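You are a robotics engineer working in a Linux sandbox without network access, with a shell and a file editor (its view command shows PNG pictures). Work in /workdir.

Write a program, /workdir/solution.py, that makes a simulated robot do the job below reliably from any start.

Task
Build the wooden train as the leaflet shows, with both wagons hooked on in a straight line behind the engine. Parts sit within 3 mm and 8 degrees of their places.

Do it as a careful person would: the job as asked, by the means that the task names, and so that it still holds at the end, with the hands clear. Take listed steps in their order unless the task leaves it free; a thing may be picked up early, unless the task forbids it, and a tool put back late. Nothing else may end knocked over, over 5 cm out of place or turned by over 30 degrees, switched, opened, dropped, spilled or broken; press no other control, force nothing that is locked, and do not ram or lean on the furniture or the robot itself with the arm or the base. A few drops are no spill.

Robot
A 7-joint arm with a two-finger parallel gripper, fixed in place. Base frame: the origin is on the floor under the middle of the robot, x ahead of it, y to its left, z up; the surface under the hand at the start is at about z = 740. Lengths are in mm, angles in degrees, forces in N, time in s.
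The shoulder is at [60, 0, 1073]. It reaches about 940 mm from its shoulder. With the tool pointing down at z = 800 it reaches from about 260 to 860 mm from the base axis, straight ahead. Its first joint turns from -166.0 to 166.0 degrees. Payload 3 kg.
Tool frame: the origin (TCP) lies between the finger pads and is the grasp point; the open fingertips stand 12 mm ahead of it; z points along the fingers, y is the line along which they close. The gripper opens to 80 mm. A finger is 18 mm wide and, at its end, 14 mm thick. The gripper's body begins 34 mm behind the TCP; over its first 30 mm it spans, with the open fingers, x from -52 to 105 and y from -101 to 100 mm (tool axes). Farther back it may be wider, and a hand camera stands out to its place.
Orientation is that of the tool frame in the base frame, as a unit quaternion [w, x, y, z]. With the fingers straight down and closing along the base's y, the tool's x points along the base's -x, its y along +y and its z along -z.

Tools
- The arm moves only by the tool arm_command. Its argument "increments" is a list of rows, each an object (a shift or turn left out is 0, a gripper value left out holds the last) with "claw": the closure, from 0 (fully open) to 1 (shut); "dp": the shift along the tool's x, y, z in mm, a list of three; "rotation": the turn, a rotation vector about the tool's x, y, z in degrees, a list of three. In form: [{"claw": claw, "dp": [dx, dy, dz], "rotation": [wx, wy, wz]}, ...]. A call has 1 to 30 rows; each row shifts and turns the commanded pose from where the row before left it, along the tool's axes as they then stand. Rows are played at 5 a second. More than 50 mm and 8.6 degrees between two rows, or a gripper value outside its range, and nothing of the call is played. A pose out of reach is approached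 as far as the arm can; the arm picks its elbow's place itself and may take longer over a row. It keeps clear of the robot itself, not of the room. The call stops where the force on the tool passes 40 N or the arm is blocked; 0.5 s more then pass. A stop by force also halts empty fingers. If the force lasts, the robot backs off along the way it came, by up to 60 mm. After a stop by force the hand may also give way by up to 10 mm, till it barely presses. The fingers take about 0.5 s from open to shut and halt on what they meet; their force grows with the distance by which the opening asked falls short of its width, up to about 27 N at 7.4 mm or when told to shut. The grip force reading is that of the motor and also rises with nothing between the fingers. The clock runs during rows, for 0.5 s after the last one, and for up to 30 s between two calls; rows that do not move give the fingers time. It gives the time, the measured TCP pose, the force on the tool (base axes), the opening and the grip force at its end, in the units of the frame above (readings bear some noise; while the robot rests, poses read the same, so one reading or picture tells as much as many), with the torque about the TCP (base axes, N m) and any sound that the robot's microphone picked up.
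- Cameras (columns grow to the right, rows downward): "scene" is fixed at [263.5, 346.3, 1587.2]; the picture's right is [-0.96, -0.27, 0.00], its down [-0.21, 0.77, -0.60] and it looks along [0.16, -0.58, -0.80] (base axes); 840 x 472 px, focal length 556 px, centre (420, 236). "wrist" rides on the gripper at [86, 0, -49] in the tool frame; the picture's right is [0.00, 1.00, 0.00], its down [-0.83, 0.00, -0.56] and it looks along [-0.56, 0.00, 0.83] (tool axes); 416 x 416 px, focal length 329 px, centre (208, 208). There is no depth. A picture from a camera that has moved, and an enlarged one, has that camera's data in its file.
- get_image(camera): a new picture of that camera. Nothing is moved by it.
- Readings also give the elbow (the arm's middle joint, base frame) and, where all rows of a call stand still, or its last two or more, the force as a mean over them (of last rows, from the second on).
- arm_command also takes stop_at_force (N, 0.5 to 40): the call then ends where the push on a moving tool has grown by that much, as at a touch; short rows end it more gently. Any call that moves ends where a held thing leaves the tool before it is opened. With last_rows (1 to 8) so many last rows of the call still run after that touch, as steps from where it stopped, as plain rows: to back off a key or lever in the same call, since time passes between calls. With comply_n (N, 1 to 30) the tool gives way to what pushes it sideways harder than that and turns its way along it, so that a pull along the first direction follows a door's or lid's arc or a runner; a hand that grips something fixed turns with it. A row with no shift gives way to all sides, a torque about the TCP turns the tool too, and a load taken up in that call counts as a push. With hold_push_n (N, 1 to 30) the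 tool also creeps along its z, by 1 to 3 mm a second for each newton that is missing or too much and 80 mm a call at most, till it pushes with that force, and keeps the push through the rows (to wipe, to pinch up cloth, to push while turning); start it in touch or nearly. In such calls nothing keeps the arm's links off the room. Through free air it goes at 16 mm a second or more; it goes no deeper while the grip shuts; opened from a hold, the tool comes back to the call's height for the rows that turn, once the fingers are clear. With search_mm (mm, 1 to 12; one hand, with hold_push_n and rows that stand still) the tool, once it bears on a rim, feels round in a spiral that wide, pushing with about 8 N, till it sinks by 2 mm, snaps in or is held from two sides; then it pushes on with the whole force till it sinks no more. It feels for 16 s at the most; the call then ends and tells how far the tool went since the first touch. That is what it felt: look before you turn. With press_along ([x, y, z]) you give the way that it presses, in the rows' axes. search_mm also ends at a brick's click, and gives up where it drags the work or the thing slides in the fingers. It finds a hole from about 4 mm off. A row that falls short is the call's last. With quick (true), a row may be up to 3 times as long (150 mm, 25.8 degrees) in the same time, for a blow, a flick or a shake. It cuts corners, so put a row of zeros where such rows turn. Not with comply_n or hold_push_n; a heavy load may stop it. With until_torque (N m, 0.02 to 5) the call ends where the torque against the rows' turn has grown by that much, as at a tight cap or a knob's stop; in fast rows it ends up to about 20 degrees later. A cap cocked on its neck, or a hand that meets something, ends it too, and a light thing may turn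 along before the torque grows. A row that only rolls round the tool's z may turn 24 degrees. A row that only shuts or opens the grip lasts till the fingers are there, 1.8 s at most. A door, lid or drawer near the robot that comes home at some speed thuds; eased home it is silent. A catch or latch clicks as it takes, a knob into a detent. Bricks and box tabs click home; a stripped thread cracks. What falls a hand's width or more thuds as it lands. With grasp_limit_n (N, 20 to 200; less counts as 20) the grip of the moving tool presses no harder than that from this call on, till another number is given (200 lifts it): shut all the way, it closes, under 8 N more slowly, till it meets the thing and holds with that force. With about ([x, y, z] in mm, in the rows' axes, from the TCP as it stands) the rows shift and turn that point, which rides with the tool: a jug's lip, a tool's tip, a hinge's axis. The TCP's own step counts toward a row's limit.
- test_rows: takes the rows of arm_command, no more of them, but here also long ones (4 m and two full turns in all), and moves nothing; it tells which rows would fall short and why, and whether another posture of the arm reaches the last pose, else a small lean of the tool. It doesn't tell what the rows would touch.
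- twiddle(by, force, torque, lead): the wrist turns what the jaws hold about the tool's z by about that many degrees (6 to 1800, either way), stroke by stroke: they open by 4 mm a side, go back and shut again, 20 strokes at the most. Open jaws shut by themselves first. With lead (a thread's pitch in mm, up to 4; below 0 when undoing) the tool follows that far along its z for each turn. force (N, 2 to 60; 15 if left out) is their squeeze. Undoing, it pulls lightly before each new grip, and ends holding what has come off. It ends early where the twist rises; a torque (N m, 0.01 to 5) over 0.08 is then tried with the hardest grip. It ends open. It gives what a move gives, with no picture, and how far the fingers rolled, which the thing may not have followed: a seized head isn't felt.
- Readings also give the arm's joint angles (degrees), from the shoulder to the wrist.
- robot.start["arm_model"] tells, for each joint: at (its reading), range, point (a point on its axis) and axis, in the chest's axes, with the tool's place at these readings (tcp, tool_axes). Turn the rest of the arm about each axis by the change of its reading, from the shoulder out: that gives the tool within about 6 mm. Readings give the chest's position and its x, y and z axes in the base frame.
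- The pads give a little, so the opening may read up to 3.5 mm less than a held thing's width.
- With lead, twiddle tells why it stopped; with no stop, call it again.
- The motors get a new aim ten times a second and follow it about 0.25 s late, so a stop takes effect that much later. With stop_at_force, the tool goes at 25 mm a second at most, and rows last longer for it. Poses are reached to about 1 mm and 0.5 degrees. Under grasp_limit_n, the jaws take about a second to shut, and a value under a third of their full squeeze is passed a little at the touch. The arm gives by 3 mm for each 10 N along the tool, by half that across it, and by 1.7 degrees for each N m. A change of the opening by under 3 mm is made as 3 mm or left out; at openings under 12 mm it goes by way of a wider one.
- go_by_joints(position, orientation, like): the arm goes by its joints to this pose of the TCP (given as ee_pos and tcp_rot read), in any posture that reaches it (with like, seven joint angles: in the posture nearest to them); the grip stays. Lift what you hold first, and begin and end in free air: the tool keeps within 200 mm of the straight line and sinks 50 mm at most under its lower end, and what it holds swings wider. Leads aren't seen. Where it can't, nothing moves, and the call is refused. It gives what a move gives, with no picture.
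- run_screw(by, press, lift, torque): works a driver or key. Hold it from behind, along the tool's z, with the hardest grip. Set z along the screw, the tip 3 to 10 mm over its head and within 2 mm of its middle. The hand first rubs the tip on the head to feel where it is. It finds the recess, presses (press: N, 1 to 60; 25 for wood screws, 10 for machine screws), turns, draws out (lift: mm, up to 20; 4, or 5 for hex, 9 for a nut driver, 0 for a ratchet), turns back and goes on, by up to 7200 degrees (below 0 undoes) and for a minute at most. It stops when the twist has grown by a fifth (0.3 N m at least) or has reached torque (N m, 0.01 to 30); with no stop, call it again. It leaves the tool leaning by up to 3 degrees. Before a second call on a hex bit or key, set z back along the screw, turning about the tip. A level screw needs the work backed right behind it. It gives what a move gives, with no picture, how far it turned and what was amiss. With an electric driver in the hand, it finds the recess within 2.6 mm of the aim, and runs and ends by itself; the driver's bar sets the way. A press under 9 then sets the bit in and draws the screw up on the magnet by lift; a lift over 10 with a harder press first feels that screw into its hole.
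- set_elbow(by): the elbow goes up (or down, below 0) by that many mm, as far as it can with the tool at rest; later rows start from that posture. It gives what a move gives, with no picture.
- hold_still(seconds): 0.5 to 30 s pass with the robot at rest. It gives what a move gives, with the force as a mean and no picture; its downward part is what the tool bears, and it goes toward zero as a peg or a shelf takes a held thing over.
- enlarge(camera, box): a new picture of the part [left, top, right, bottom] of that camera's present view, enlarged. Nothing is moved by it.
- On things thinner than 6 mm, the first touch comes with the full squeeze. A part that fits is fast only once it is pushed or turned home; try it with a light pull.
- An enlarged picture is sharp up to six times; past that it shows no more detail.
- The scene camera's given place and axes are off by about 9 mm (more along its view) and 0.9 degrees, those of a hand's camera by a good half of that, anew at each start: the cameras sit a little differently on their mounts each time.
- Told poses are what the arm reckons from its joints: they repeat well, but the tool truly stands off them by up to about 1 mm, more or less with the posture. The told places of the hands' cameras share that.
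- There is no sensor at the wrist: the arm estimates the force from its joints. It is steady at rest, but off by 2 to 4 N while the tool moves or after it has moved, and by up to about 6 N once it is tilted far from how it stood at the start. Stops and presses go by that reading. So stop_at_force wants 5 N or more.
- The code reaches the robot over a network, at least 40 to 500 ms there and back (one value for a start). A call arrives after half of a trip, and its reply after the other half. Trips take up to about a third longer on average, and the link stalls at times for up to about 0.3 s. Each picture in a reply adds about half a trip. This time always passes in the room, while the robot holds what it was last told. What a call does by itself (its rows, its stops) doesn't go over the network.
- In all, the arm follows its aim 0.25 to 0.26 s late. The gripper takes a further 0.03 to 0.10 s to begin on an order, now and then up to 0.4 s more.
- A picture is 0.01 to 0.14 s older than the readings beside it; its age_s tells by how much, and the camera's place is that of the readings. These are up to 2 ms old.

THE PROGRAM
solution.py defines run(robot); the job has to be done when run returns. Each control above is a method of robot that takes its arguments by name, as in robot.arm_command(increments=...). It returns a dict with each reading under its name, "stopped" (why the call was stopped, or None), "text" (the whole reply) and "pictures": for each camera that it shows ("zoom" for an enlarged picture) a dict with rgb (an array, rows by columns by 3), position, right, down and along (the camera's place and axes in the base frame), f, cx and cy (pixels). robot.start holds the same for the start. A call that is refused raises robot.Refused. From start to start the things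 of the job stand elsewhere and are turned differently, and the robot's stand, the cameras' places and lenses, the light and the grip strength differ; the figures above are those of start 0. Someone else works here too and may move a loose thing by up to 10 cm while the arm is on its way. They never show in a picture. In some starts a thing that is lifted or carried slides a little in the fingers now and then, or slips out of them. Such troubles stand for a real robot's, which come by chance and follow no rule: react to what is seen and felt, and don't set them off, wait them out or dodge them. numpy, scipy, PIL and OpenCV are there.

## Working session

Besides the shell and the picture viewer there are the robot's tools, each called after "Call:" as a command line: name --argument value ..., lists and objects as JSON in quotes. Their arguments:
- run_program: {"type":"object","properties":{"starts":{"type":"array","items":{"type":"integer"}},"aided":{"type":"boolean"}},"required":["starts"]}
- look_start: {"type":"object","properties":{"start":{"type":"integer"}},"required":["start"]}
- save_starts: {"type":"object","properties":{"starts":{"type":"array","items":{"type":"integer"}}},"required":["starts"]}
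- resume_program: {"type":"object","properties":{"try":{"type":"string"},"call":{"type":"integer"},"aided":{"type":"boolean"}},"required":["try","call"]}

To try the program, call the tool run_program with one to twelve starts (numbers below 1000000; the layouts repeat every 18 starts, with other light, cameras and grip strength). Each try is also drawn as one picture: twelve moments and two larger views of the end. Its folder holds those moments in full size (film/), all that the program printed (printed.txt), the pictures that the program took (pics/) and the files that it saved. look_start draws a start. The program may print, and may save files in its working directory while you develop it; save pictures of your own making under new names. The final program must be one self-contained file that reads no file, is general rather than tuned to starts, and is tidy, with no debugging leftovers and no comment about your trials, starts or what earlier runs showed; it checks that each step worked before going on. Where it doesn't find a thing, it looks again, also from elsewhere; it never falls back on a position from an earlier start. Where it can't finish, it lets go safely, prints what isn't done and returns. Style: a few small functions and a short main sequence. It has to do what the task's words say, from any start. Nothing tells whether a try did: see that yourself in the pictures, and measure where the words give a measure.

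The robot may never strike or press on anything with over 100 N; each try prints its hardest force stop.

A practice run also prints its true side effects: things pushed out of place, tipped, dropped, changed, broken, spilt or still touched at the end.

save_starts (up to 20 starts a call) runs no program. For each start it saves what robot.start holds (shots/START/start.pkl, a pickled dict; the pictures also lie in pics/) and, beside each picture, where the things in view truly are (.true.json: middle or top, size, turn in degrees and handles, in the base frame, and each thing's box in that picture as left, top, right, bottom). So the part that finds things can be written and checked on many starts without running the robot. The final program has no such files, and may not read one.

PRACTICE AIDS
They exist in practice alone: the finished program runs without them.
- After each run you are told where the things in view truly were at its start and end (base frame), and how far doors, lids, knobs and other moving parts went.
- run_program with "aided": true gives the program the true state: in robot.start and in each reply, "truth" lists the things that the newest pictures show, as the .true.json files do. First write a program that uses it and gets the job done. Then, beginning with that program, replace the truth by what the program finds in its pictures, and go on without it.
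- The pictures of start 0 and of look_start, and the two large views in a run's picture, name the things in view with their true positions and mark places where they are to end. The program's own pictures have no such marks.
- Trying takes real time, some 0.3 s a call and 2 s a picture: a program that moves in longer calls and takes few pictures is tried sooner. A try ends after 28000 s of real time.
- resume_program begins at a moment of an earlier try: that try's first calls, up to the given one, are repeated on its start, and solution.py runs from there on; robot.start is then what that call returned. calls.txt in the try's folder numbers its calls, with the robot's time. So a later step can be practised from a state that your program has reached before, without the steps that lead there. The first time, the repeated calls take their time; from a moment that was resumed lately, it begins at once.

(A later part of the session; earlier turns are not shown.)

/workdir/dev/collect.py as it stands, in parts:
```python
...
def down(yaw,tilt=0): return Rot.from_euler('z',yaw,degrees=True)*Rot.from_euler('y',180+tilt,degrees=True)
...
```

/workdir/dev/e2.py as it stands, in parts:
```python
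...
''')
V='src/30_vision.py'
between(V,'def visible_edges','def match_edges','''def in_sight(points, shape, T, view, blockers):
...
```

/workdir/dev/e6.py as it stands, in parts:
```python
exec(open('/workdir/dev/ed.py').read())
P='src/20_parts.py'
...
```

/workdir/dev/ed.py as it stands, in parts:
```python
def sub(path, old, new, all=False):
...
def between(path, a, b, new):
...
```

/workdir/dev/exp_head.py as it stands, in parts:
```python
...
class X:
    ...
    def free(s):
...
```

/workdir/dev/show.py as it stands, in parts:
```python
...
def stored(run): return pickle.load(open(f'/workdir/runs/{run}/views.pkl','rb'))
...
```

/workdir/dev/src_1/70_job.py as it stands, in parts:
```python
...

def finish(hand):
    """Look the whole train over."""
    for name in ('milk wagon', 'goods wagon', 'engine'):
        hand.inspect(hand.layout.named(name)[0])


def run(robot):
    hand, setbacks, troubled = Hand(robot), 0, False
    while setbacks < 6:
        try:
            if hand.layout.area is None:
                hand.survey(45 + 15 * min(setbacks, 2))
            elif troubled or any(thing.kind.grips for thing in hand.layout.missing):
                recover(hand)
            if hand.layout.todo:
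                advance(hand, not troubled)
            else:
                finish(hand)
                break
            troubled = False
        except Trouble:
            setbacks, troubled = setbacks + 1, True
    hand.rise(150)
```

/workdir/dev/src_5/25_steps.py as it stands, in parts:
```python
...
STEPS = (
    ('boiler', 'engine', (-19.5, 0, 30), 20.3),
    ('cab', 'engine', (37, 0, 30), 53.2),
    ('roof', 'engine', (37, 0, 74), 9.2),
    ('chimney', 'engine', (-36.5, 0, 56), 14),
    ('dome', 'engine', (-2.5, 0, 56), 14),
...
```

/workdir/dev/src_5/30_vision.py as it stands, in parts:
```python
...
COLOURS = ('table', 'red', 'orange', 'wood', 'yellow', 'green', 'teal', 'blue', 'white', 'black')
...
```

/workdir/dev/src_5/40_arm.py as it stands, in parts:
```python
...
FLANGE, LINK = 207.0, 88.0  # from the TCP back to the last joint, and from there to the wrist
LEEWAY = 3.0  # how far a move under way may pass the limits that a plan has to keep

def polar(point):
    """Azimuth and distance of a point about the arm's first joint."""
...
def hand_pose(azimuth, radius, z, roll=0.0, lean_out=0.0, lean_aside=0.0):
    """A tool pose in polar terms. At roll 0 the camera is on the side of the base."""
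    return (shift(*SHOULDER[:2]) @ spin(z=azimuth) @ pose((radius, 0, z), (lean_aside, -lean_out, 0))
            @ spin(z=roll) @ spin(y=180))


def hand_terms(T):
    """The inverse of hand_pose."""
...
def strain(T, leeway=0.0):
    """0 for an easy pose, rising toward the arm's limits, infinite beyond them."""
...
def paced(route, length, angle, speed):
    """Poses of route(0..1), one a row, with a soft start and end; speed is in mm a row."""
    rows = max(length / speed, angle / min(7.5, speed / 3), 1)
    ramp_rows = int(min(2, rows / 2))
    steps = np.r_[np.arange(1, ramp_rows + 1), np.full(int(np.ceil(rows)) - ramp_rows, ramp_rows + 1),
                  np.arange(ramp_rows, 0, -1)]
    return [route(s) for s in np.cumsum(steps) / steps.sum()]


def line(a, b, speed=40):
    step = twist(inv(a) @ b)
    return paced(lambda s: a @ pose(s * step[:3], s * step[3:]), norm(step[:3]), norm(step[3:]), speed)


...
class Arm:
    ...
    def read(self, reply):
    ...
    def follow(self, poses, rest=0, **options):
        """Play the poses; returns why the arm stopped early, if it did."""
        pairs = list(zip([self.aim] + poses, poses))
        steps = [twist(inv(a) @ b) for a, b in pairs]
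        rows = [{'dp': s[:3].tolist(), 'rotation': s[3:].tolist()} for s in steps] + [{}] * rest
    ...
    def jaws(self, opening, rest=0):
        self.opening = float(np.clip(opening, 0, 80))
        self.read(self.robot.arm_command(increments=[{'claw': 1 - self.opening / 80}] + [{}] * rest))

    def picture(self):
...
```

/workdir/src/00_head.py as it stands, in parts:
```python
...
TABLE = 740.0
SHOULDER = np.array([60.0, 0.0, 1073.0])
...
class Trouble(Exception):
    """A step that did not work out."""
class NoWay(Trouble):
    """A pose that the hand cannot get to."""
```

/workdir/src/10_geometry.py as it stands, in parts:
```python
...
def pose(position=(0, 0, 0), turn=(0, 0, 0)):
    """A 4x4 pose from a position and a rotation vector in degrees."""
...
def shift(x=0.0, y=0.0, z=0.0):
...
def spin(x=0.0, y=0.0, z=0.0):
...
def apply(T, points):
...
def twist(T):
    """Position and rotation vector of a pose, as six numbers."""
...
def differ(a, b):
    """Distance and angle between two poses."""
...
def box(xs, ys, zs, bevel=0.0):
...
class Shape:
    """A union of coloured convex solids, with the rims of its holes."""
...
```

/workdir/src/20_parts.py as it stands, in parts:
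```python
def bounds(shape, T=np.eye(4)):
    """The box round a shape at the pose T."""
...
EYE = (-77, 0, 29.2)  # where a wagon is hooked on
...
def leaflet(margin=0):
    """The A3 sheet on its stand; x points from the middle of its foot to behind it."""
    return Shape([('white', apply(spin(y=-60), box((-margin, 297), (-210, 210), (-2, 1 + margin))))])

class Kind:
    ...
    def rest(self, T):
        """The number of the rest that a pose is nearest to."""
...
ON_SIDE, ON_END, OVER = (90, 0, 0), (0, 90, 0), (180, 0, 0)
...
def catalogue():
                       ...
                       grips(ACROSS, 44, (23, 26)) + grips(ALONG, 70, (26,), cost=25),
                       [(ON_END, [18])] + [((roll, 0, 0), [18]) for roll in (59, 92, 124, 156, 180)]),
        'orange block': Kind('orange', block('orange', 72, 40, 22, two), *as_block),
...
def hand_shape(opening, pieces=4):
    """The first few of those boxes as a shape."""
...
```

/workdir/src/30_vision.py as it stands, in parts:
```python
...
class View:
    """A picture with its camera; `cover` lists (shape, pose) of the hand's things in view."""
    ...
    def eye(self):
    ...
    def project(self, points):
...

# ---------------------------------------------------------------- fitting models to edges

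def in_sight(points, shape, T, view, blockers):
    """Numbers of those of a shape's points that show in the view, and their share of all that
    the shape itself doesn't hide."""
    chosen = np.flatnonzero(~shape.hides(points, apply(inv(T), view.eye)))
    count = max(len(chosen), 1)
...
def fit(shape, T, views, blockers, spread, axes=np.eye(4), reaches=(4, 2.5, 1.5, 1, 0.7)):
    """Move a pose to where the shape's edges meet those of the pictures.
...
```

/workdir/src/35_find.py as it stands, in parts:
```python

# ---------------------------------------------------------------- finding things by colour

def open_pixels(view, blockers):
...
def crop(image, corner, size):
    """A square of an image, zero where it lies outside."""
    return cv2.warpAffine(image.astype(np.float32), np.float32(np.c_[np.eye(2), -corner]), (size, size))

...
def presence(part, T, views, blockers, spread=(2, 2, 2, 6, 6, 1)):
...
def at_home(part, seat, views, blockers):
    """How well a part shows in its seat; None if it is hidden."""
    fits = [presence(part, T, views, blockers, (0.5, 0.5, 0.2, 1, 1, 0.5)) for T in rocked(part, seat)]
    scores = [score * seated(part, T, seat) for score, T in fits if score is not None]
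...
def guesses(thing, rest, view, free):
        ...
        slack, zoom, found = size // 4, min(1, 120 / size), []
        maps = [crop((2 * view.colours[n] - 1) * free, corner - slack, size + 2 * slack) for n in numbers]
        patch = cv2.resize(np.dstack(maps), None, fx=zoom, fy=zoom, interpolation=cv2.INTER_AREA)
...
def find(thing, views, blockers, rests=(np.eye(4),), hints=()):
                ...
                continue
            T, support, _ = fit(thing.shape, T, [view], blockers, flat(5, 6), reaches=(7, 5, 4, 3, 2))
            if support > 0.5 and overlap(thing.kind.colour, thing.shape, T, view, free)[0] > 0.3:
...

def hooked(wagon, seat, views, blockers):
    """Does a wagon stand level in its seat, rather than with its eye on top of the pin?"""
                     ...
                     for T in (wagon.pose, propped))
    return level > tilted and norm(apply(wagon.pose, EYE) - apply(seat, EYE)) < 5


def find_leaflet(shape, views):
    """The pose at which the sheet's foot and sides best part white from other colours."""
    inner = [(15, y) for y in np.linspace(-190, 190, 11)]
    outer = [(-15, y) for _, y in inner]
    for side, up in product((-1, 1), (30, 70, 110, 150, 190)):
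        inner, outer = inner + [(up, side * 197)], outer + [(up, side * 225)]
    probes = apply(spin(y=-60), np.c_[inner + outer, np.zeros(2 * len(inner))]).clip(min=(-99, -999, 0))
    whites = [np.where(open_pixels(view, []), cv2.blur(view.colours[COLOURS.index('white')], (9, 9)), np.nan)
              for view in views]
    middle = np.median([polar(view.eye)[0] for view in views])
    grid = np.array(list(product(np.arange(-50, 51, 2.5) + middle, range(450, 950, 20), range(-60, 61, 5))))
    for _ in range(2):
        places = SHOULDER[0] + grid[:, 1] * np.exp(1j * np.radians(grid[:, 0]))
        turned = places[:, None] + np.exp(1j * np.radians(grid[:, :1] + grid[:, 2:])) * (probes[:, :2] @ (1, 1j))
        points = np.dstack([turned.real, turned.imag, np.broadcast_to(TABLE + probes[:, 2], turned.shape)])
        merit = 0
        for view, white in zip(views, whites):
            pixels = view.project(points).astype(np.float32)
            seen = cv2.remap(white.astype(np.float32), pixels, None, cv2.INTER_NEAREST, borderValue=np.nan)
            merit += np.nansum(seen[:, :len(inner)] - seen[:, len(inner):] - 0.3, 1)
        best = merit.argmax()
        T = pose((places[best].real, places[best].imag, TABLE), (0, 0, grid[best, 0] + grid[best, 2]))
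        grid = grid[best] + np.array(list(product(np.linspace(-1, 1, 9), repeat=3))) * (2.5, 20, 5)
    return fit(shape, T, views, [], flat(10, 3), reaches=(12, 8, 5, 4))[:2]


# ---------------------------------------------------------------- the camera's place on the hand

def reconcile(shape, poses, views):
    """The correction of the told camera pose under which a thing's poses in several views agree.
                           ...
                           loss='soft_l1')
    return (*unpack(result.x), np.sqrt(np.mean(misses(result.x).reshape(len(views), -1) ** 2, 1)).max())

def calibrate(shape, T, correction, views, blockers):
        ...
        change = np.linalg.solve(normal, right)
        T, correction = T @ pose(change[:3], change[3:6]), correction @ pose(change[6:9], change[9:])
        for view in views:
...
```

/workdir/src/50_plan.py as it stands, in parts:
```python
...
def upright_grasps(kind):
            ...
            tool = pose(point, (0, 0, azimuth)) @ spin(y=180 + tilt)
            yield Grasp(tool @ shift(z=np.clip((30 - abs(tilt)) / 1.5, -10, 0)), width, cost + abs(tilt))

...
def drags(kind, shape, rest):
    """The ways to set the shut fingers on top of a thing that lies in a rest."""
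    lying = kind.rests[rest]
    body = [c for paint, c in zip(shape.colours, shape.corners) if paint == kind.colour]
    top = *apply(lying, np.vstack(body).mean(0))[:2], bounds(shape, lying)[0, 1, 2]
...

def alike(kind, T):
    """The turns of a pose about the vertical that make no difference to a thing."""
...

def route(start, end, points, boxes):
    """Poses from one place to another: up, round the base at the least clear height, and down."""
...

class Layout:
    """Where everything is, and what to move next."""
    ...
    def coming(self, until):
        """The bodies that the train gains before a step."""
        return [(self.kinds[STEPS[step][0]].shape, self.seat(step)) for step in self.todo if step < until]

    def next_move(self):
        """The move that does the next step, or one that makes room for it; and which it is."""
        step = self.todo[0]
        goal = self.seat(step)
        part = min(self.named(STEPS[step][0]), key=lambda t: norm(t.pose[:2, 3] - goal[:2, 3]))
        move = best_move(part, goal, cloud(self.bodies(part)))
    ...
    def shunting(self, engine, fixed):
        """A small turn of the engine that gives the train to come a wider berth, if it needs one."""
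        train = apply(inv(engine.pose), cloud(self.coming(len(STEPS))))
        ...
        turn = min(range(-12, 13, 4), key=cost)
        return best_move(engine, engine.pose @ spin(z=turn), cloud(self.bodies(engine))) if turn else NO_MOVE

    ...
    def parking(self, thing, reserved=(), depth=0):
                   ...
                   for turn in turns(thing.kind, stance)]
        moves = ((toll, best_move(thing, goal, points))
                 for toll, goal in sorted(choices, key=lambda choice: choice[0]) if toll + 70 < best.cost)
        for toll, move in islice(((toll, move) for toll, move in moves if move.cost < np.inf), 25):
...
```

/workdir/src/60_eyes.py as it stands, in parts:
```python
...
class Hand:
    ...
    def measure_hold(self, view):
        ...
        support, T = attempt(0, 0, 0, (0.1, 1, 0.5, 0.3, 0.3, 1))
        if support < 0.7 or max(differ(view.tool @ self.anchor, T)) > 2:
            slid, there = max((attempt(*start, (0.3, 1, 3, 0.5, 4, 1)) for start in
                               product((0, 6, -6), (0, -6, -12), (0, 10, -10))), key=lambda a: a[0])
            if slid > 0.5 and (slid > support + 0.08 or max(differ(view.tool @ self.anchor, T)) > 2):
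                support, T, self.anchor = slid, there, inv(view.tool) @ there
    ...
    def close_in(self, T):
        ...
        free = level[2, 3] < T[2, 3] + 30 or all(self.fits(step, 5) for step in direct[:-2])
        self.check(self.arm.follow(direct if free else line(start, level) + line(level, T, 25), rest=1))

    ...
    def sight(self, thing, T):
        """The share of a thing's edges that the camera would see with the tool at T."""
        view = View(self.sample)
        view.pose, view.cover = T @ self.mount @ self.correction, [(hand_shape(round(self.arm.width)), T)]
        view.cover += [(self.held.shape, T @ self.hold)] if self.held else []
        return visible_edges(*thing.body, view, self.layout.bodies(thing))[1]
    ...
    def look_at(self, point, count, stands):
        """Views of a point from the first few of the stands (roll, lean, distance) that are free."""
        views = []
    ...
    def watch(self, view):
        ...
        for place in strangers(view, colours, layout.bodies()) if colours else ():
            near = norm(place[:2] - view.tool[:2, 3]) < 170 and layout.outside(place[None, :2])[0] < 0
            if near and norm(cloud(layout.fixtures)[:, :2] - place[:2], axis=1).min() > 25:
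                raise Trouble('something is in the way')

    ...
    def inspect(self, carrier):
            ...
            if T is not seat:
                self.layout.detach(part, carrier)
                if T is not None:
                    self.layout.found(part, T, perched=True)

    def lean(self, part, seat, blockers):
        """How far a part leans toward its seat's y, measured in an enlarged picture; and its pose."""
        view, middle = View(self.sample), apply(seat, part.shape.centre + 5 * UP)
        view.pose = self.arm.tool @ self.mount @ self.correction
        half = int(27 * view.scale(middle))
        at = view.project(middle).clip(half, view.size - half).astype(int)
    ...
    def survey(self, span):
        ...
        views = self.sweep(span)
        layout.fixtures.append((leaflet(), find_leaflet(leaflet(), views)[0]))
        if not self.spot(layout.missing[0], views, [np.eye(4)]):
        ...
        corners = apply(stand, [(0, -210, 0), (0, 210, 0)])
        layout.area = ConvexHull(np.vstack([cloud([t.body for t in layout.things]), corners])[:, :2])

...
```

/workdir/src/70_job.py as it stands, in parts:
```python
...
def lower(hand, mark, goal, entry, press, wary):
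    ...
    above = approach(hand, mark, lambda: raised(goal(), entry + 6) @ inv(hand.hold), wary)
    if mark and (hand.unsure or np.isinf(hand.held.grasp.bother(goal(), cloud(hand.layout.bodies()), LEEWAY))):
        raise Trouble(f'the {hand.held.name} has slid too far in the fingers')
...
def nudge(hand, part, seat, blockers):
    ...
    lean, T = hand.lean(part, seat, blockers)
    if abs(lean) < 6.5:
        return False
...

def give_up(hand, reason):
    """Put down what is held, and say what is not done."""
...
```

```bash
cd /workdir; python3 - <<'E'
exec(open('/workdir/dev/ed.py').read())
P,F,A,N,Y,J='src/20_parts.py src/35_find.py src/40_arm.py src/50_plan.py src/60_eyes.py src/70_job.py'.split()
sub(P,'''    return Shape([('white', apply(spin(y=-60), box((-margin, 297), (-210, 210), (-2, 1 + margin))))])''','''    sheet = box((-margin, 297), (-210, 210), (-2, 1 + margin))
    return Shape([('white', apply(spin(y=-60), sheet))])''')
sub(P,'''                       [(ON_END, [18])] + [((roll, 0, 0), [18]) for roll in (59, 92, 124, 156, 180)]),''','''                       [(ON_END, [18])] + [((x, 0, 0), [18]) for x in (59, 92, 124, 156, 180)]),''')
sub(F,'''    return cv2.warpAffine(image.astype(np.float32), np.float32(np.c_[np.eye(2), -corner]), (size, size))''','''    matrix = np.float32(np.c_[np.eye(2), -corner])
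    return cv2.warpAffine(image.astype(np.float32), matrix, (size, size))''')
sub(F,'''    fits = [presence(part, T, views, blockers, (0.5, 0.5, 0.2, 1, 1, 0.5)) for T in rocked(part, seat)]''','''    spread = 0.5, 0.5, 0.2, 1, 1, 0.5
    fits = [presence(part, T, views, blockers, spread) for T in rocked(part, seat)]''')
sub(F,'''        maps = [crop((2 * view.colours[n] - 1) * free, corner - slack, size + 2 * slack) for n in numbers]''','''        maps = [crop((2 * view.colours[number] - 1) * free, corner - slack, size + 2 * slack)
                for number in numbers]''')
sub(F,'''            T, support, _ = fit(thing.shape, T, [view], blockers, flat(5, 6), reaches=(7, 5, 4, 3, 2))''','''            T, support, _ = fit(thing.shape, T, [view], blockers, flat(5, 6), reaches=ROUGH)''')
sub(Y,'''reaches=(7, 5, 4, 3, 2))''','''reaches=ROUGH)''')
sub('src/30_vision.py','''# ---------------------------------------------------------------- fitting models to edges

''','''# ---------------------------------------------------------------- fitting models to edges

ROUGH = 7, 5, 4, 3, 2  # how far off edges are sought, round by round, from a rough guess


''')
between(F,'def find_leaflet','# ------------','''def find_leaflet(shape, views):
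    """The pose at which the sheet's foot and sides best part white from other colours."""
    inner = [(15, y, 0) for y in np.linspace(-190, 190, 11)]
    outer = [(-15, y, 0) for _, y, _ in inner]
    for side, up in product((-1, 1), (30, 70, 110, 150, 190)):
        inner, outer = inner + [(up, side * 197, 0)], outer + [(up, side * 225, 0)]
    probes = apply(spin(y=-60), inner + outer)
    offsets, heights = probes[:, :2] @ (1, 1j), TABLE + probes[:, 2].clip(min=0)
    whites = [cv2.blur(view.colours[COLOURS.index('white')], (9, 9)) for view in views]
    for view, white in zip(views, whites):
        white[~open_pixels(view, [])] = np.nan
    azimuths = np.median([polar(view.eye)[0] for view in views]) + np.arange(-50, 51, 2.5)
    grid = np.array(list(product(azimuths, range(450, 950, 20), range(-60, 61, 5))))
    for _ in range(2):
        places = SHOULDER[0] + grid[:, 1] * np.exp(1j * np.radians(grid[:, 0]))
        headings = grid[:, 0] + grid[:, 2]
        plan = places[:, None] + np.exp(1j * np.radians(headings[:, None])) * offsets
        points, merit = np.dstack([plan.real, plan.imag, np.broadcast_to(heights, plan.shape)]), 0
        for view, white in zip(views, whites):
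            pixels = view.project(points).astype(np.float32)
            seen = cv2.remap(white, pixels, None, cv2.INTER_NEAREST, borderValue=np.nan)
            merit += np.nansum(seen[:, :len(inner)] - seen[:, len(inner):] - 0.3, 1)
        best = merit.argmax()
        T = pose((places[best].real, places[best].imag, TABLE), (0, 0, headings[best]))
        grid = grid[best] + np.array(list(product(np.linspace(-1, 1, 9), repeat=3))) * (2.5, 20, 5)
    return fit(shape, T, views, [], flat(10, 3), reaches=(12, 8, 5, 4))[0]


''')
sub(Y,'find_leaflet(leaflet(), views)[0]','find_leaflet(leaflet(), views)',True)
sub(F,'''    return (*unpack(result.x), np.sqrt(np.mean(misses(result.x).reshape(len(views), -1) ** 2, 1)).max())''','''    left = misses(result.x).reshape(len(views), -1)
    return *unpack(result.x), np.sqrt(np.mean(left ** 2, 1)).max()''')
sub(F,'''        T, correction = T @ pose(change[:3], change[3:6]), correction @ pose(change[6:9], change[9:])''','''        T = T @ pose(change[:3], change[3:6])
        correction = correction @ pose(change[6:9], change[9:])''')
sub(A,'''    return (shift(*SHOULDER[:2]) @ spin(z=azimuth) @ pose((radius, 0, z), (lean_aside, -lean_out, 0))
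            @ spin(z=roll) @ spin(y=180))''','''    leaning = pose((radius, 0, z), (lean_aside, -lean_out, 0))
    return shift(*SHOULDER[:2]) @ spin(z=azimuth) @ leaning @ spin(z=roll) @ spin(y=180)''')
between(A,'    ramp_rows = int(','    return [route(s)','''    start = np.arange(1, int(min(2, rows / 2)) + 1)
    steps = np.r_[start, np.full(int(np.ceil(rows)) - len(start), len(start) + 1), start[::-1]]
''')
sub(A,'''    step = twist(inv(a) @ b)
    return paced(lambda s: a @ pose(s * step[:3], s * step[3:]), norm(step[:3]), norm(step[3:]), speed)''','''    way, turn = np.split(twist(inv(a) @ b), 2)
    return paced(lambda s: a @ pose(s * way, s * turn), norm(way), norm(turn), speed)''')
sub(A,'''        self.read(self.robot.arm_command(increments=[{'claw': 1 - self.opening / 80}] + [{}] * rest))''','''        rows = [{'claw': 1 - self.opening / 80}] + [{}] * rest
        if self.read(self.robot.arm_command(increments=rows)):
            self.aim, self.adrift = self.tool, True''')
sub(A,'''        pairs = list(zip([self.aim] + poses, poses))
''','''        poses = [T for a, b in zip([self.aim] + poses, poses)
                 for T in ([b] if np.all(np.less(differ(a, b), ROW)) else line(a, b))]
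        pairs = list(zip([self.aim] + poses, poses))
''')
sub(A,'''LEEWAY = 3.0''','''ROW = 49.5, 8.5  # the most that one row may shift and turn
LEEWAY = 3.0''')
sub(N,'''            yield Grasp(tool @ shift(z=np.clip((30 - abs(tilt)) / 1.5, -10, 0)), width, cost + abs(tilt))''','''            depth = np.clip((30 - abs(tilt)) / 1.5, -10, 0)
            yield Grasp(tool @ shift(z=depth), width, cost + abs(tilt))''')
between(N,'    body = [c for paint, c in zip(shape.colours, shape.corners) if paint == kind.colour]','def alike','''    body = shape.skin[shape.paint == COLOURS.index(kind.colour)]
    top = inv(lying) @ shift(*apply(lying, body.mean(0))[:2], bounds(shape, lying)[0, 1, 2])
    return [Grasp(top @ spin(z=roll) @ spin(y=180 + tilt) @ shift(-tilt / 5, z=-12), 0, abs(tilt) / 2)
            for tilt, roll in product((0, 12, -12, 24, -24), range(0, 360, 30))]


''')
sub(N,'''    return [Grasp(top @ spin(z=roll) @ spin(y=180 + tilt) @ shift(-tilt / 5, z=-12), 0, abs(tilt) / 2)
            for tilt, roll in product((0, 12, -12, 24, -24), range(0, 360, 30))]
''','''    for tilt, roll in product((0, 12, -12, 24, -24), range(0, 360, 30)):
        tool = top @ spin(z=roll) @ spin(y=180 + tilt) @ shift(-tilt / 5, 0, -12)
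        found.append(Grasp(tool, 0, abs(tilt) / 2))
    return found
''')
sub(N,'''lies in a rest."""
    lying = kind.rests[rest]
''','''lies in a rest."""
    found, lying = [], kind.rests[rest]
''')
between(N,'def route(','class Layout','''def through(leg, *corners):
    """The poses along legs (lines or arcs) from each corner to the next."""
    return [T for a, b in zip(corners, corners[1:]) if not np.allclose(a, b) for T in leg(a, b)]


def route(start, end, points, boxes):
    """Poses from one place to another: up, round the base at the least clear height, and down."""
    ends = hand_terms(start), hand_terms(end)
    ways = sorted(product((2000, 560, 430), range(0, 331, 30)), key=lambda w: w[1] + 6e4 / w[0])
    for least, (radius, rise) in product((15, 6), ways):
        z = max(start[2, 3], end[2, 3]) + rise
        first, last = aloft(start, z), aloft(end, z)
        inner = [hand_pose(t[0], radius, z, *t[3:]) for t in ends if t[1] > radius]
        level = through(arc, first, *inner, last)
        if z < 1150 and all(np.isfinite(strain(T, LEEWAY))
                            and room(points, T, boxes, least).min() >= least for T in level):
            return through(line, start, first) + level + through(line, last, end) or [end]
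    raise NoWay('no clear way for the hand')


''')
sub(N,'''        return [(self.kinds[STEPS[step][0]].shape, self.seat(step)) for step in self.todo if step < until]''','''        return [(self.kinds[STEPS[step][0]].shape, self.seat(step))
                for step in self.todo if step < until]

    def kinks(self):
        """The steps whose wagons are out of line with the vehicles that they are hooked on to."""
        return [step for step, thing in self.placed.items()
                if thing.kind.turn == 360 and not coupled(thing.pose, self.seat(step))]''')
sub(N,'''        """A small turn of the engine that gives the train to come a wider berth, if it needs one."""''','''        """A small turn of the engine, if the train that is to come needs a wider berth."""''')
sub(N,'''        return best_move(engine, engine.pose @ spin(z=turn), cloud(self.bodies(engine))) if turn else NO_MOVE''','''        goal = engine.pose @ spin(z=turn)
        return best_move(engine, goal, cloud(self.bodies(engine))) if turn else NO_MOVE''')
sub(N,'''        moves = ((toll, best_move(thing, goal, points))
                 for toll, goal in sorted(choices, key=lambda choice: choice[0]) if toll + 70 < best.cost)''','''        choices.sort(key=lambda choice: choice[0])
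        moves = ((toll, best_move(thing, goal, points))
                 for toll, goal in choices if toll + 70 < best.cost)''')
sub(F,'''def hooked(wagon''','''def coupled(T, seat):
    """Is T the pose of a wagon that has its eye on the pin, and stands in line?"""
    return norm(apply(T, EYE) - apply(seat, EYE)) < 5 and differ(T, seat)[1] < 5


def hooked(wagon''')
sub(F,'''level > tilted and norm(apply(wagon.pose, EYE) - apply(seat, EYE)) < 5''','''level > tilted and coupled(wagon.pose, seat)''')
sub(Y,'''        if support < 0.7 or max(differ(view.tool @ self.anchor, T)) > 2:''','''        moved = max(differ(view.tool @ self.anchor, T)) > 2
        if support < 0.7 or moved:''')
sub(Y,'''(slid > support + 0.08 or max(differ(view.tool @ self.anchor, T)) > 2):''','''(slid > support + 0.08 or moved):''')
sub(Y,'''        self.check(self.arm.follow(direct if free else line(start, level) + line(level, T, 25), rest=1))''','''        way = direct if free else line(start, level) + line(level, T, 25)
        self.check(self.arm.follow(way, rest=1))''')
sub(Y,'''        view = View(self.sample)
        view.pose, view.cover = T @ self.mount @ self.correction, [(hand_shape(round(self.arm.width)), T)]
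''','''        view = View(self.sample, cover=[(hand_shape(round(self.arm.width)), T)])
        view.pose = T @ self.mount @ self.correction
''')
sub(Y,'''Views of a point from the first few of the stands (roll, lean, distance) that are free.''','''Views of a point from the first few free ones of the stands (roll, lean, distance).''')
sub(Y,'''            near = norm(place[:2] - view.tool[:2, 3]) < 170 and layout.outside(place[None, :2])[0] < 0
            if near and norm(cloud(layout.fixtures)[:, :2] - place[:2], axis=1).min() > 25:
''','''            if (norm(place[:2] - view.tool[:2, 3]) < 170 and layout.outside(place[None, :2])[0] < 0
                    and norm(cloud(layout.fixtures)[:, :2] - place[:2], axis=1).min() > 25):
''')
sub(Y,'''How far a part leans toward its seat's y, measured in an enlarged picture; and its pose.''','''A part's lean toward its seat's y and its pose, measured in an enlarged picture.''')
sub(Y,'''        layout.area = ConvexHull(np.vstack([cloud([t.body for t in layout.things]), corners])[:, :2])''','''        points = np.vstack([cloud([thing.body for thing in layout.things]), corners])
        layout.area = ConvexHull(points[:, :2])''')
sub(Y,'''                    self.layout.found(part, T, perched=True)
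''','''                    self.layout.found(part, T, perched=True)
        for step in self.layout.kinks():
            wagon = self.layout.placed[step]
            if not wagon.load:
                self.layout.placed.pop(step).loose = True
                raise Trouble(f'the {wagon.name} is out of line')
''')
sub(J,'''    if mark and (hand.unsure or np.isinf(hand.held.grasp.bother(goal(), cloud(hand.layout.bodies()), LEEWAY))):''','''    points = cloud(hand.layout.bodies())
    if mark and (hand.unsure or np.isinf(hand.held.grasp.bother(goal(), points, LEEWAY))):''')
sub(J,'''    if abs(lean) < 6.5:''','''    print(f'The {part.name} leans by {abs(lean):.1f} degrees.')
    if abs(lean) < 6.5:''')
between(J,'def give_up(',None,'''def finish(hand):
    """Raise the hand from the finished train, and say how that stands."""
    hand.rise(150)
    kinks = ', '.join(STEPS[step][0] for step in hand.layout.kinks())
    print(f'Not done: not in line: {kinks}.' if kinks else 'The train is built.')


def give_up(hand):
    """Put down what is held, and say what is not done."""
    for _ in range(3):
        with suppress(Trouble):
            hand.rise(110)
            if hand.held:
                recover(hand) if hand.dropped else advance(hand, False)
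    left = ', '.join(STEPS[step][0] for step in hand.layout.todo)
    print(f'Not done: {left or "the last check"}.')


def run(robot):
    hand, troubles, troubled, wary = Hand(robot), [], False, True
    for _ in range(150):
        layout = hand.layout
        try:
            if layout.area is None:
                hand.survey(45 + 15 * min(len(troubles), 2))
            elif troubled or any(thing.kind.grips for thing in layout.missing):
                recover(hand)
            elif layout.unchecked and not hand.held:
                hand.inspect(layout.unchecked[0])
            elif layout.todo:
                step = layout.todo[0]
                advance(hand, wary)
                wary = wary or step in layout.placed
            elif not straighten(hand):
                return finish(hand)
            troubled = False
        except Trouble as trouble:
            print(f'Trouble: {trouble}.')
            troubles.append((str(trouble), len(layout.placed)))
            troubled, wary = True, False
            if len(troubles) > 30 or troubles.count(troubles[-1]) > 5:
                break
    give_up(hand)
''')
sub(Y,'''                self.layout.detach(part, carrier)
''','''                print(f'Trouble: the {part.name} is not in its seat.')
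                self.layout.detach(part, carrier)
''')
E
awk 'length>100 {print FILENAME":"FNR": "$0}' src/*.py; dev/build.sh; sed -n 1,30p dev/t_find.py; timeout 500 python3 dev/t_plan.py 3 7 4
```

```text
exec(open('/workdir/dev/load.py').read())
K=catalogue(); LEAF=leaflet()
def cover(tool,opening,grow=0):
    return [(Shape([('black',box(*(b+[[-grow],[grow]]).T)) for b in hand_boxes(opening)[:4]]),tool)]
FING=cover(np.eye(4),80,0)[0][0]
ims=[]
for n in map(int,sys.argv[1:]):
    d=survey_data(n); P=[e['pic'] for e in d['log']]; tint=commonest_tint(P)
    V=[View(e['pic'],cover=[(FING,e['tool'])],tint=tint) for e in d['log']]
    truth=json.load(open(f'shots/{n}/pics/000_scene.true.json'))['things']
    t0=time.time(); T,sup=find_leaflet(LEAF,V); B=[(LEAF,T)]; out=[f'{n}: leaf {sup:.2f} {time.time()-t0:.1f}s']
    for name,k in K.items():
        for rep in range(3 if name=='churn' else 1):
            F=find(k,V,B)
            if not F: out.append(f'{name} NONE'); continue
            s,T=F[0]; B.append((k.shape,T))
            tt=[true_pose(t) for t in truth if NAMES.get(t['name'])==name]
            e=min([norm(x[:2,3]-T[:2,3]) for x in tt],default=0); a=wrap((heading(T)-heading(tt[0]))*360/k.turn)*k.turn/360 if tt and k.turn else 0
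            o=[f[0] for f in F if norm(f[1][:2,3]-T[:2,3])>25 and not (name=='churn' and rep<2)]
            out.append(f"{name[:6]} {s:.2f}"+(f"/{o[0]:.2f}" if o else '')+(f" ERR{e:.0f},{a:.0f}" if e>14 or abs(a)>4 else ''))
    print(' | '.join(out),f'{time.time()-t0:.0f}s',flush=True)
    ims+=[overlay(V[i],B) for i in (2,6,7,8)]
    pickle.dump([T for s,T in B],open(f'dev/found{n}.pkl','wb'))
montage(ims,4,'dev/a.png' if sys.argv[1]=='0' else 'dev/b.png')
3 16 PARK engine 0 t0/0 r0 l0 | cab 27 t12/12 | PARK white ring 25 t0/0 r0 l0 | PARK teal block 5 t0/0 r0 l0 | PARK orange block 56 t0/0 r0 l0 14s
7 16 PARK engine 0 t0/0 r0 l0 | PARK chimney 6 t0/0 r0 l0 | dome 40 t0/0 | PARK white ring 26 t0/0 r0 l0 | goods wagon 62 t24/24 | PARK lamp 6 t0/0 r0 l0 18s
4 16 dome 35 t0/0 | PARK orange block 33 t0/0 r0 l0 | PARK teal block 14 t0/0 r0 l0 | PARK churn 10 t0/0 r0 l0 | white ring 97 t45/45 | plank 36 t12/12 32s
```

```bash
cd /workdir; cat > dev/t_x.py <<'E'
__name__='x'; exec(open('/workdir/dev/t_state.py').read())
for run in ('068_start84','068_start87'):
    S=stored(run); e=S[20]
    vs=[]
    for s in S[:17]:
        v=View(dict(s['cam'],rgb=cv2.imdecode(s['rgb'],1)),e['D'],tint=e['tint']); v.cover=[(hand_shape(80),v.told@inv(e['mount']))]; vs.append(v)
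    print(differ(find_leaflet(leaflet(),vs),e['fix'][-1]))
E
timeout 200 python3 dev/t_x.py
```

```text
(np.float64(0.08336969482174765), np.float64(0.011275435542462981))
(np.float64(0.0), np.float64(8.049604399812609e-16))
```

Call:
run_program --starts '[75,77,78,79,88]' --aided true

```text
start 75: the program ran to its end; ended at 1106 s after 645 calls; force stops 0; side effects: none; picture: runs/072_start75/film.png
truly, at the start (base frame, mm): toy engine middle [397.0, 437.0, 787.0], turned -17.0 degrees; red boiler block middle [153.0, 421.0, 760.0], turned 15.0 degrees; black chimney middle [389.0, 607.0, 762.0], turned -46.0 degrees; yellow steam dome middle [594.0, 370.0, 757.0], turned 42.0 degrees; yellow cab block middle [226.0, 477.0, 762.0], turned -91.0 degrees; black cab roof middle [443.0, 226.0, 748.0], turned -58.0 degrees; goods wagon middle [827.0, 102.0, 788.0], turned -47.0 degrees; orange long block middle [249.0, 382.0, 751.0], turned 138.0 degrees; white round block middle [501.0, 338.0, 751.0], turned 44.0 degrees; teal long block middle [562.0, 458.0, 751.0], turned 41.0 degrees; yellow round block middle [797.0, 239.0, 751.0], turned -143.0 degrees; green plank middle [362.0, 238.0, 746.0], turned 44.0 degrees; milk wagon middle [714.0, 29.0, 767.0], turned -45.0 degrees; toy milk churn middle [585.0, -73.0, 763.0], turned -50.0 degrees; toy milk churn middle [784.0, 42.0, 763.0], turned 11.0 degrees; toy milk churn middle [599.0, 168.0, 763.0], turned 147.0 degrees
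truly, at the end (base frame, mm): toy engine middle [400.0, 436.0, 787.0], turned -24.0 degrees; red boiler block middle [369.0, 450.0, 790.0], turned -24.0 degrees; black chimney middle [353.0, 457.0, 818.0], turned -69.0 degrees; yellow steam dome middle [384.0, 443.0, 813.0], turned 64.0 degrees; yellow cab block middle [420.0, 426.0, 792.0], turned -25.0 degrees; black cab roof middle [421.0, 427.0, 821.0], turned -24.0 degrees; goods wagon middle [528.0, 380.0, 788.0], turned -23.0 degrees; orange long block middle [512.0, 387.0, 781.0], turned -23.0 degrees; white round block middle [563.0, 364.0, 781.0], turned 39.0 degrees; teal long block middle [546.0, 373.0, 803.0], turned -23.0 degrees; yellow round block middle [495.0, 394.0, 803.0], turned -90.0 degrees; green plank middle [528.0, 380.0, 820.0], turned -23.0 degrees; milk wagon middle [671.0, 319.0, 767.0], turned -23.0 degrees; toy milk churn middle [706.0, 305.0, 793.0], turned -21.0 degrees; toy milk churn middle [672.0, 319.0, 793.0], turned 38.0 degrees; toy milk churn middle [637.0, 333.0, 793.0], turned 170.0 degrees
Trouble: the views of the engine disagree.
Trouble: the churn is not where it was.
The dome leans by 7.8 degrees.
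The dome leans by 5.3 degrees.
The chimney leans by 8.2 degrees.
The dome leans by 5.4 degrees.
The chimney leans by 3.4 degrees.
The train is built.
done 16 real 989 cpu 126 ['0:the views of the engine disagree', '14:the churn is not where it was', 'd!', 'dok', 'c!', 'dok', 'cok']
[] c4 d6

start 77: the program ran to its end; ended at 864 s after 496 calls; force stops 0; side effects: none; picture: runs/072_start77/film.png
truly, at the start (base frame, mm): toy engine middle [506.0, -8.0, 787.0], turned -84.0 degrees; red boiler block middle [363.0, 131.0, 760.0], turned 16.0 degrees; black chimney middle [384.0, 255.0, 762.0], turned -74.0 degrees; yellow steam dome middle [642.0, -18.0, 757.0], turned 1.0 degrees; yellow cab block middle [324.0, -83.0, 762.0], turned 178.0 degrees; black cab roof middle [499.0, 319.0, 748.0], turned 103.0 degrees; goods wagon middle [624.0, -454.0, 788.0], turned -89.0 degrees; orange long block middle [628.0, -214.0, 751.0], turned 166.0 degrees; white round block middle [560.0, -123.0, 751.0], turned -90.0 degrees; teal long block middle [340.0, -160.0, 751.0], turned -13.0 degrees; yellow round block middle [619.0, 43.0, 751.0], turned -123.0 degrees; green plank middle [355.0, 15.0, 746.0], turned -155.0 degrees; milk wagon middle [334.0, -455.0, 767.0], turned -64.0 degrees; toy milk churn middle [369.0, -310.0, 763.0], turned -27.0 degrees; toy milk churn middle [247.0, -86.0, 763.0], turned 173.0 degrees; toy milk churn middle [522.0, -258.0, 763.0], turned -103.0 degrees
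truly, at the end (base frame, mm): toy engine middle [507.0, -9.0, 787.0], turned -84.0 degrees; red boiler block middle [503.0, 24.0, 790.0], turned -82.0 degrees; black chimney middle [501.0, 40.0, 818.0], turned -93.0 degrees; yellow steam dome middle [505.0, 6.0, 813.0], turned 68.0 degrees; yellow cab block middle [510.0, -31.0, 792.0], turned 95.0 degrees; black cab roof middle [510.0, -32.0, 821.0], turned 97.0 degrees; goods wagon middle [524.0, -147.0, 788.0], turned -83.0 degrees; orange long block middle [522.0, -130.0, 781.0], turned -83.0 degrees; white round block middle [529.0, -184.0, 781.0], turned -82.0 degrees; teal long block middle [527.0, -166.0, 803.0], turned -83.0 degrees; yellow round block middle [519.0, -111.0, 803.0], turned -160.0 degrees; green plank middle [525.0, -148.0, 820.0], turned 97.0 degrees; milk wagon middle [544.0, -300.0, 767.0], turned -83.0 degrees; toy milk churn middle [540.0, -263.0, 793.0], turned -7.0 degrees; toy milk churn middle [549.0, -338.0, 793.0], turned 171.0 degrees; toy milk churn middle [544.0, -301.0, 793.0], turned -114.0 degrees
The dome leans by 8.2 degrees.
The dome leans by 4.1 degrees.
The chimney leans by 3.5 degrees.
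The train is built.
done 16 real 818 cpu 128 ['d!', 'dok', 'cok']
[] c3 d4

start 78: the program ran to its end; ended at 1378 s after 824 calls; force stops 0; side effects: none; picture: runs/072_start78/film.png
truly, at the start (base frame, mm): toy engine middle [273.0, 596.0, 787.0], turned -24.0 degrees; red boiler block middle [297.0, 826.0, 760.0], turned 71.0 degrees; black chimney middle [380.0, 462.0, 762.0], turned -3.0 degrees; yellow steam dome middle [477.0, 635.0, 757.0], turned 44.0 degrees; yellow cab block middle [98.0, 753.0, 762.0], turned -2.0 degrees; black cab roof middle [111.0, 608.0, 748.0], turned 55.0 degrees; goods wagon middle [641.0, 313.0, 788.0], turned -44.0 degrees; orange long block middle [351.0, 701.0, 751.0], turned 156.0 degrees; white round block middle [480.0, 116.0, 751.0], turned 176.0 degrees; teal long block middle [358.0, 397.0, 751.0], turned 145.0 degrees; yellow round block middle [439.0, 572.0, 751.0], turned -157.0 degrees; green plank middle [172.0, 484.0, 746.0], turned 37.0 degrees; milk wagon middle [580.0, 172.0, 767.0], turned -24.0 degrees; toy milk churn middle [486.0, 520.0, 763.0], turned 168.0 degrees; toy milk churn middle [409.0, 278.0, 763.0], turned -80.0 degrees; toy milk churn middle [234.0, 352.0, 763.0], turned 110.0 degrees
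truly, at the end (base frame, mm): toy engine middle [272.0, 597.0, 787.0], turned -24.0 degrees; red boiler block middle [241.0, 612.0, 790.0], turned -22.0 degrees; black chimney middle [236.0, 613.0, 824.0], turned -74.0 degrees; yellow steam dome middle [258.0, 606.0, 813.0], turned 153.0 degrees; yellow cab block middle [292.0, 589.0, 792.0], turned -25.0 degrees; black cab roof middle [293.0, 589.0, 821.0], turned -25.0 degrees; goods wagon middle [641.0, 313.0, 788.0], turned -44.0 degrees; orange long block middle [351.0, 701.0, 751.0], turned 156.0 degrees; white round block middle [480.0, 116.0, 751.0], turned 176.0 degrees; teal long block middle [358.0, 397.0, 751.0], turned 145.0 degrees; yellow round block middle [439.0, 572.0, 751.0], turned -157.0 degrees; green plank middle [172.0, 484.0, 746.0], turned 37.0 degrees; milk wagon middle [580.0, 172.0, 767.0], turned -24.0 degrees; toy milk churn middle [486.0, 520.0, 763.0], turned 168.0 degrees; toy milk churn middle [409.0, 278.0, 763.0], turned -80.0 degrees; toy milk churn middle [234.0, 352.0, 763.0], turned 110.0 degrees
Trouble: the chimney is not in its seat.
Trouble: the chimney is not where it was.
Trouble: the chimney is not in its seat.
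Trouble: cannot find: chimney.
Trouble: cannot find: chimney.
Trouble: cannot find: chimney.
Trouble: cannot find: chimney.
Trouble: cannot find: chimney.
Trouble: cannot find: chimney.
Not done: chimney, goods wagon, orange block, white ring, yellow ring, teal block, plank, milk wagon, churn, churn, churn, lamp.
done 4 real 1052 cpu 156 ['chimney gone', '3:the chimney is not where it was', 'chimney gone', '4:cannot find: chimney', '4:cannot find: chimney', '4:cannot find: chimney', '4:cannot find: chimney', '4:cannot find: chimney']
['4:cannot find: chimney'] cPOP d1

start 79: the program ran to its end; ended at 1752 s after 866 calls; force stops 0; side effects: ft chimney on the floor; picture: runs/072_start79/film.png
truly, at the start (base frame, mm): toy engine middle [502.0, 416.0, 787.0], turned -33.0 degrees; red boiler block middle [272.0, 483.0, 760.0], turned 3.0 degrees; black chimney middle [262.0, 289.0, 762.0], turned 51.0 degrees; yellow steam dome middle [420.0, 682.0, 757.0], turned -56.0 degrees; yellow cab block middle [471.0, 303.0, 762.0], turned 106.0 degrees; black cab roof middle [310.0, 228.0, 748.0], turned -132.0 degrees; goods wagon middle [918.0, 123.0, 788.0], turned -53.0 degrees; orange long block middle [477.0, 186.0, 751.0], turned 105.0 degrees; white round block middle [615.0, 260.0, 751.0], turned 12.0 degrees; teal long block middle [570.0, 208.0, 751.0], turned -29.0 degrees; yellow round block middle [661.0, -126.0, 751.0], turned 162.0 degrees; green plank middle [156.0, 409.0, 746.0], turned 102.0 degrees; milk wagon middle [766.0, 12.0, 767.0], turned -35.0 degrees; toy milk churn middle [507.0, 67.0, 763.0], turned -70.0 degrees; toy milk churn middle [377.0, 290.0, 763.0], turned 95.0 degrees; toy milk churn middle [557.0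, 131.0, 763.0], turned 110.0 degrees
truly, at the end (base frame, mm): toy engine middle [497.0, 416.0, 787.0], turned -44.0 degrees; red boiler block middle [472.0, 439.0, 790.0], turned -44.0 degrees; yellow steam dome middle [530.0, 559.0, 751.0], turned -72.0 degrees; yellow cab block middle [513.0, 400.0, 792.0], turned 136.0 degrees; black cab roof middle [512.0, 399.0, 821.0], turned -44.0 degrees; goods wagon middle [918.0, 123.0, 788.0], turned -53.0 degrees; orange long block middle [477.0, 186.0, 751.0], turned 105.0 degrees; white round block middle [615.0, 260.0, 751.0], turned 12.0 degrees; teal long block middle [570.0, 208.0, 751.0], turned -29.0 degrees; yellow round block middle [661.0, -126.0, 751.0], turned 162.0 degrees; green plank middle [156.0, 409.0, 746.0], turned 102.0 degrees; milk wagon middle [766.0, 12.0, 767.0], turned -35.0 degrees; toy milk churn middle [507.0, 67.0, 763.0], turned -70.0 degrees; toy milk churn middle [377.0, 290.0, 763.0], turned 95.0 degrees; toy milk churn middle [557.0, 131.0, 763.0], turned 110.0 degrees; orange tail lamp middle [759.0, 243.0, 757.0], turned 49.0 degrees
Trouble: the chimney is not in its seat.
Trouble: the dome is not in its seat.
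Trouble: cannot find: chimney.
Trouble: cannot find: chimney.
Trouble: cannot find: chimney.
Trouble: cannot find: chimney.
Trouble: cannot find: chimney.
Trouble: cannot find: chimney.
Not done: chimney, dome, goods wagon, orange block, white ring, yellow ring, teal block, plank, milk wagon, churn, churn, churn, lamp.
done 3 real 1276 cpu 212 ['chimney gone', 'dome gone', '3:cannot find: chimney', '3:cannot find: chimney', '3:cannot find: chimney', '3:cannot find: chimney', '3:cannot find: chimney', '3:cannot find: chimney']
[] cPOP dPOP

start 88: the program ran to its end; ended at 2189 s after 922 calls; force stops 0; side effects: ft goods is still touched; picture: runs/072_start88/film.png
truly, at the start (base frame, mm): toy engine middle [460.0, 377.0, 787.0], turned -51.0 degrees; red boiler block middle [502.0, 555.0, 760.0], turned -113.0 degrees; black chimney middle [310.0, 233.0, 762.0], turned -79.0 degrees; yellow steam dome middle [565.0, 226.0, 757.0], turned 144.0 degrees; yellow cab block middle [571.0, 404.0, 762.0], turned 157.0 degrees; black cab roof middle [411.0, 223.0, 748.0], turned 54.0 degrees; goods wagon middle [877.0, 58.0, 788.0], turned -7.0 degrees; orange long block middle [341.0, 312.0, 751.0], turned -20.0 degrees; white round block middle [504.0, 195.0, 751.0], turned 34.0 degrees; teal long block middle [585.0, 144.0, 751.0], turned 87.0 degrees; yellow round block middle [728.0, 301.0, 751.0], turned -173.0 degrees; green plank middle [176.0, 455.0, 746.0], turned 48.0 degrees; milk wagon middle [699.0, -61.0, 767.0], turned -47.0 degrees; toy milk churn middle [685.0, 96.0, 763.0], turned 66.0 degrees; toy milk churn middle [758.0, 201.0, 763.0], turned -28.0 degrees; toy milk churn middle [645.0, -132.0, 763.0], turned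 -136.0 degrees
truly, at the end (base frame, mm): toy engine middle [464.0, 366.0, 787.0], turned -54.0 degrees; red boiler block middle [443.0, 393.0, 790.0], turned -53.0 degrees; black chimney middle [431.0, 406.0, 818.0], turned -10.0 degrees; yellow steam dome middle [451.0, 383.0, 819.0], turned 106.0 degrees; yellow cab block middle [477.0, 348.0, 792.0], turned 126.0 degrees; black cab roof middle [476.0, 347.0, 821.0], turned 127.0 degrees; goods wagon middle [433.0, 389.0, 945.0], turned 127.0 degrees; orange long block middle [341.0, 312.0, 751.0], turned -20.0 degrees; white round block middle [504.0, 195.0, 751.0], turned 34.0 degrees; teal long block middle [516.0, 65.0, 751.0], turned 8.0 degrees; yellow round block middle [728.0, 301.0, 751.0], turned -173.0 degrees; green plank middle [176.0, 455.0, 746.0], turned 48.0 degrees; milk wagon middle [699.0, -61.0, 767.0], turned -47.0 degrees; toy milk churn middle [685.0, 96.0, 763.0], turned 66.0 degrees; toy milk churn middle [758.0, 201.0, 763.0], turned -28.0 degrees; toy milk churn middle [645.0, -132.0, 763.0], turned -136.0 degrees
Trouble: the chimney is not in its seat.
Trouble: the fingers met something on their way down to the chimney.
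Trouble: the chimney is not where it was.
Trouble: the chimney is not in its seat.
Trouble: the goods wagon has slid too far in the fingers.
Trouble: cannot find: engine.
Trouble: cannot find: engine.
Trouble: cannot find: engine.
Trouble: cannot find: engine.
Trouble: cannot find: engine.
Trouble: cannot find: engine.
CRASH on.py", line 1439, in coming
    return [(self.kinds[STEPS[step][0]].shape, self.seat(step))
                                               ~~~~~~~~~^^^^^^
  File "solution.py", line 1433, in seat
    if self.named(carrier)[0].loose:
       ~~~~~~~~~~~~~~~~~~~^^^
IndexError: list index out of range

done 5 real 2569 cpu 741 ['chimney gone', '3:the fingers met something on their way down to the', '3:the chimney is not where it was', 'chimney gone', '5:the goods wagon has slid too far in the fingers', '5:cannot find: engine', '5:cannot find: engine', '5:cannot find: engine']
['5:cannot find: engine', '5:cannot find: engine', '5:cannot find: engine'] c8 dPOP
```

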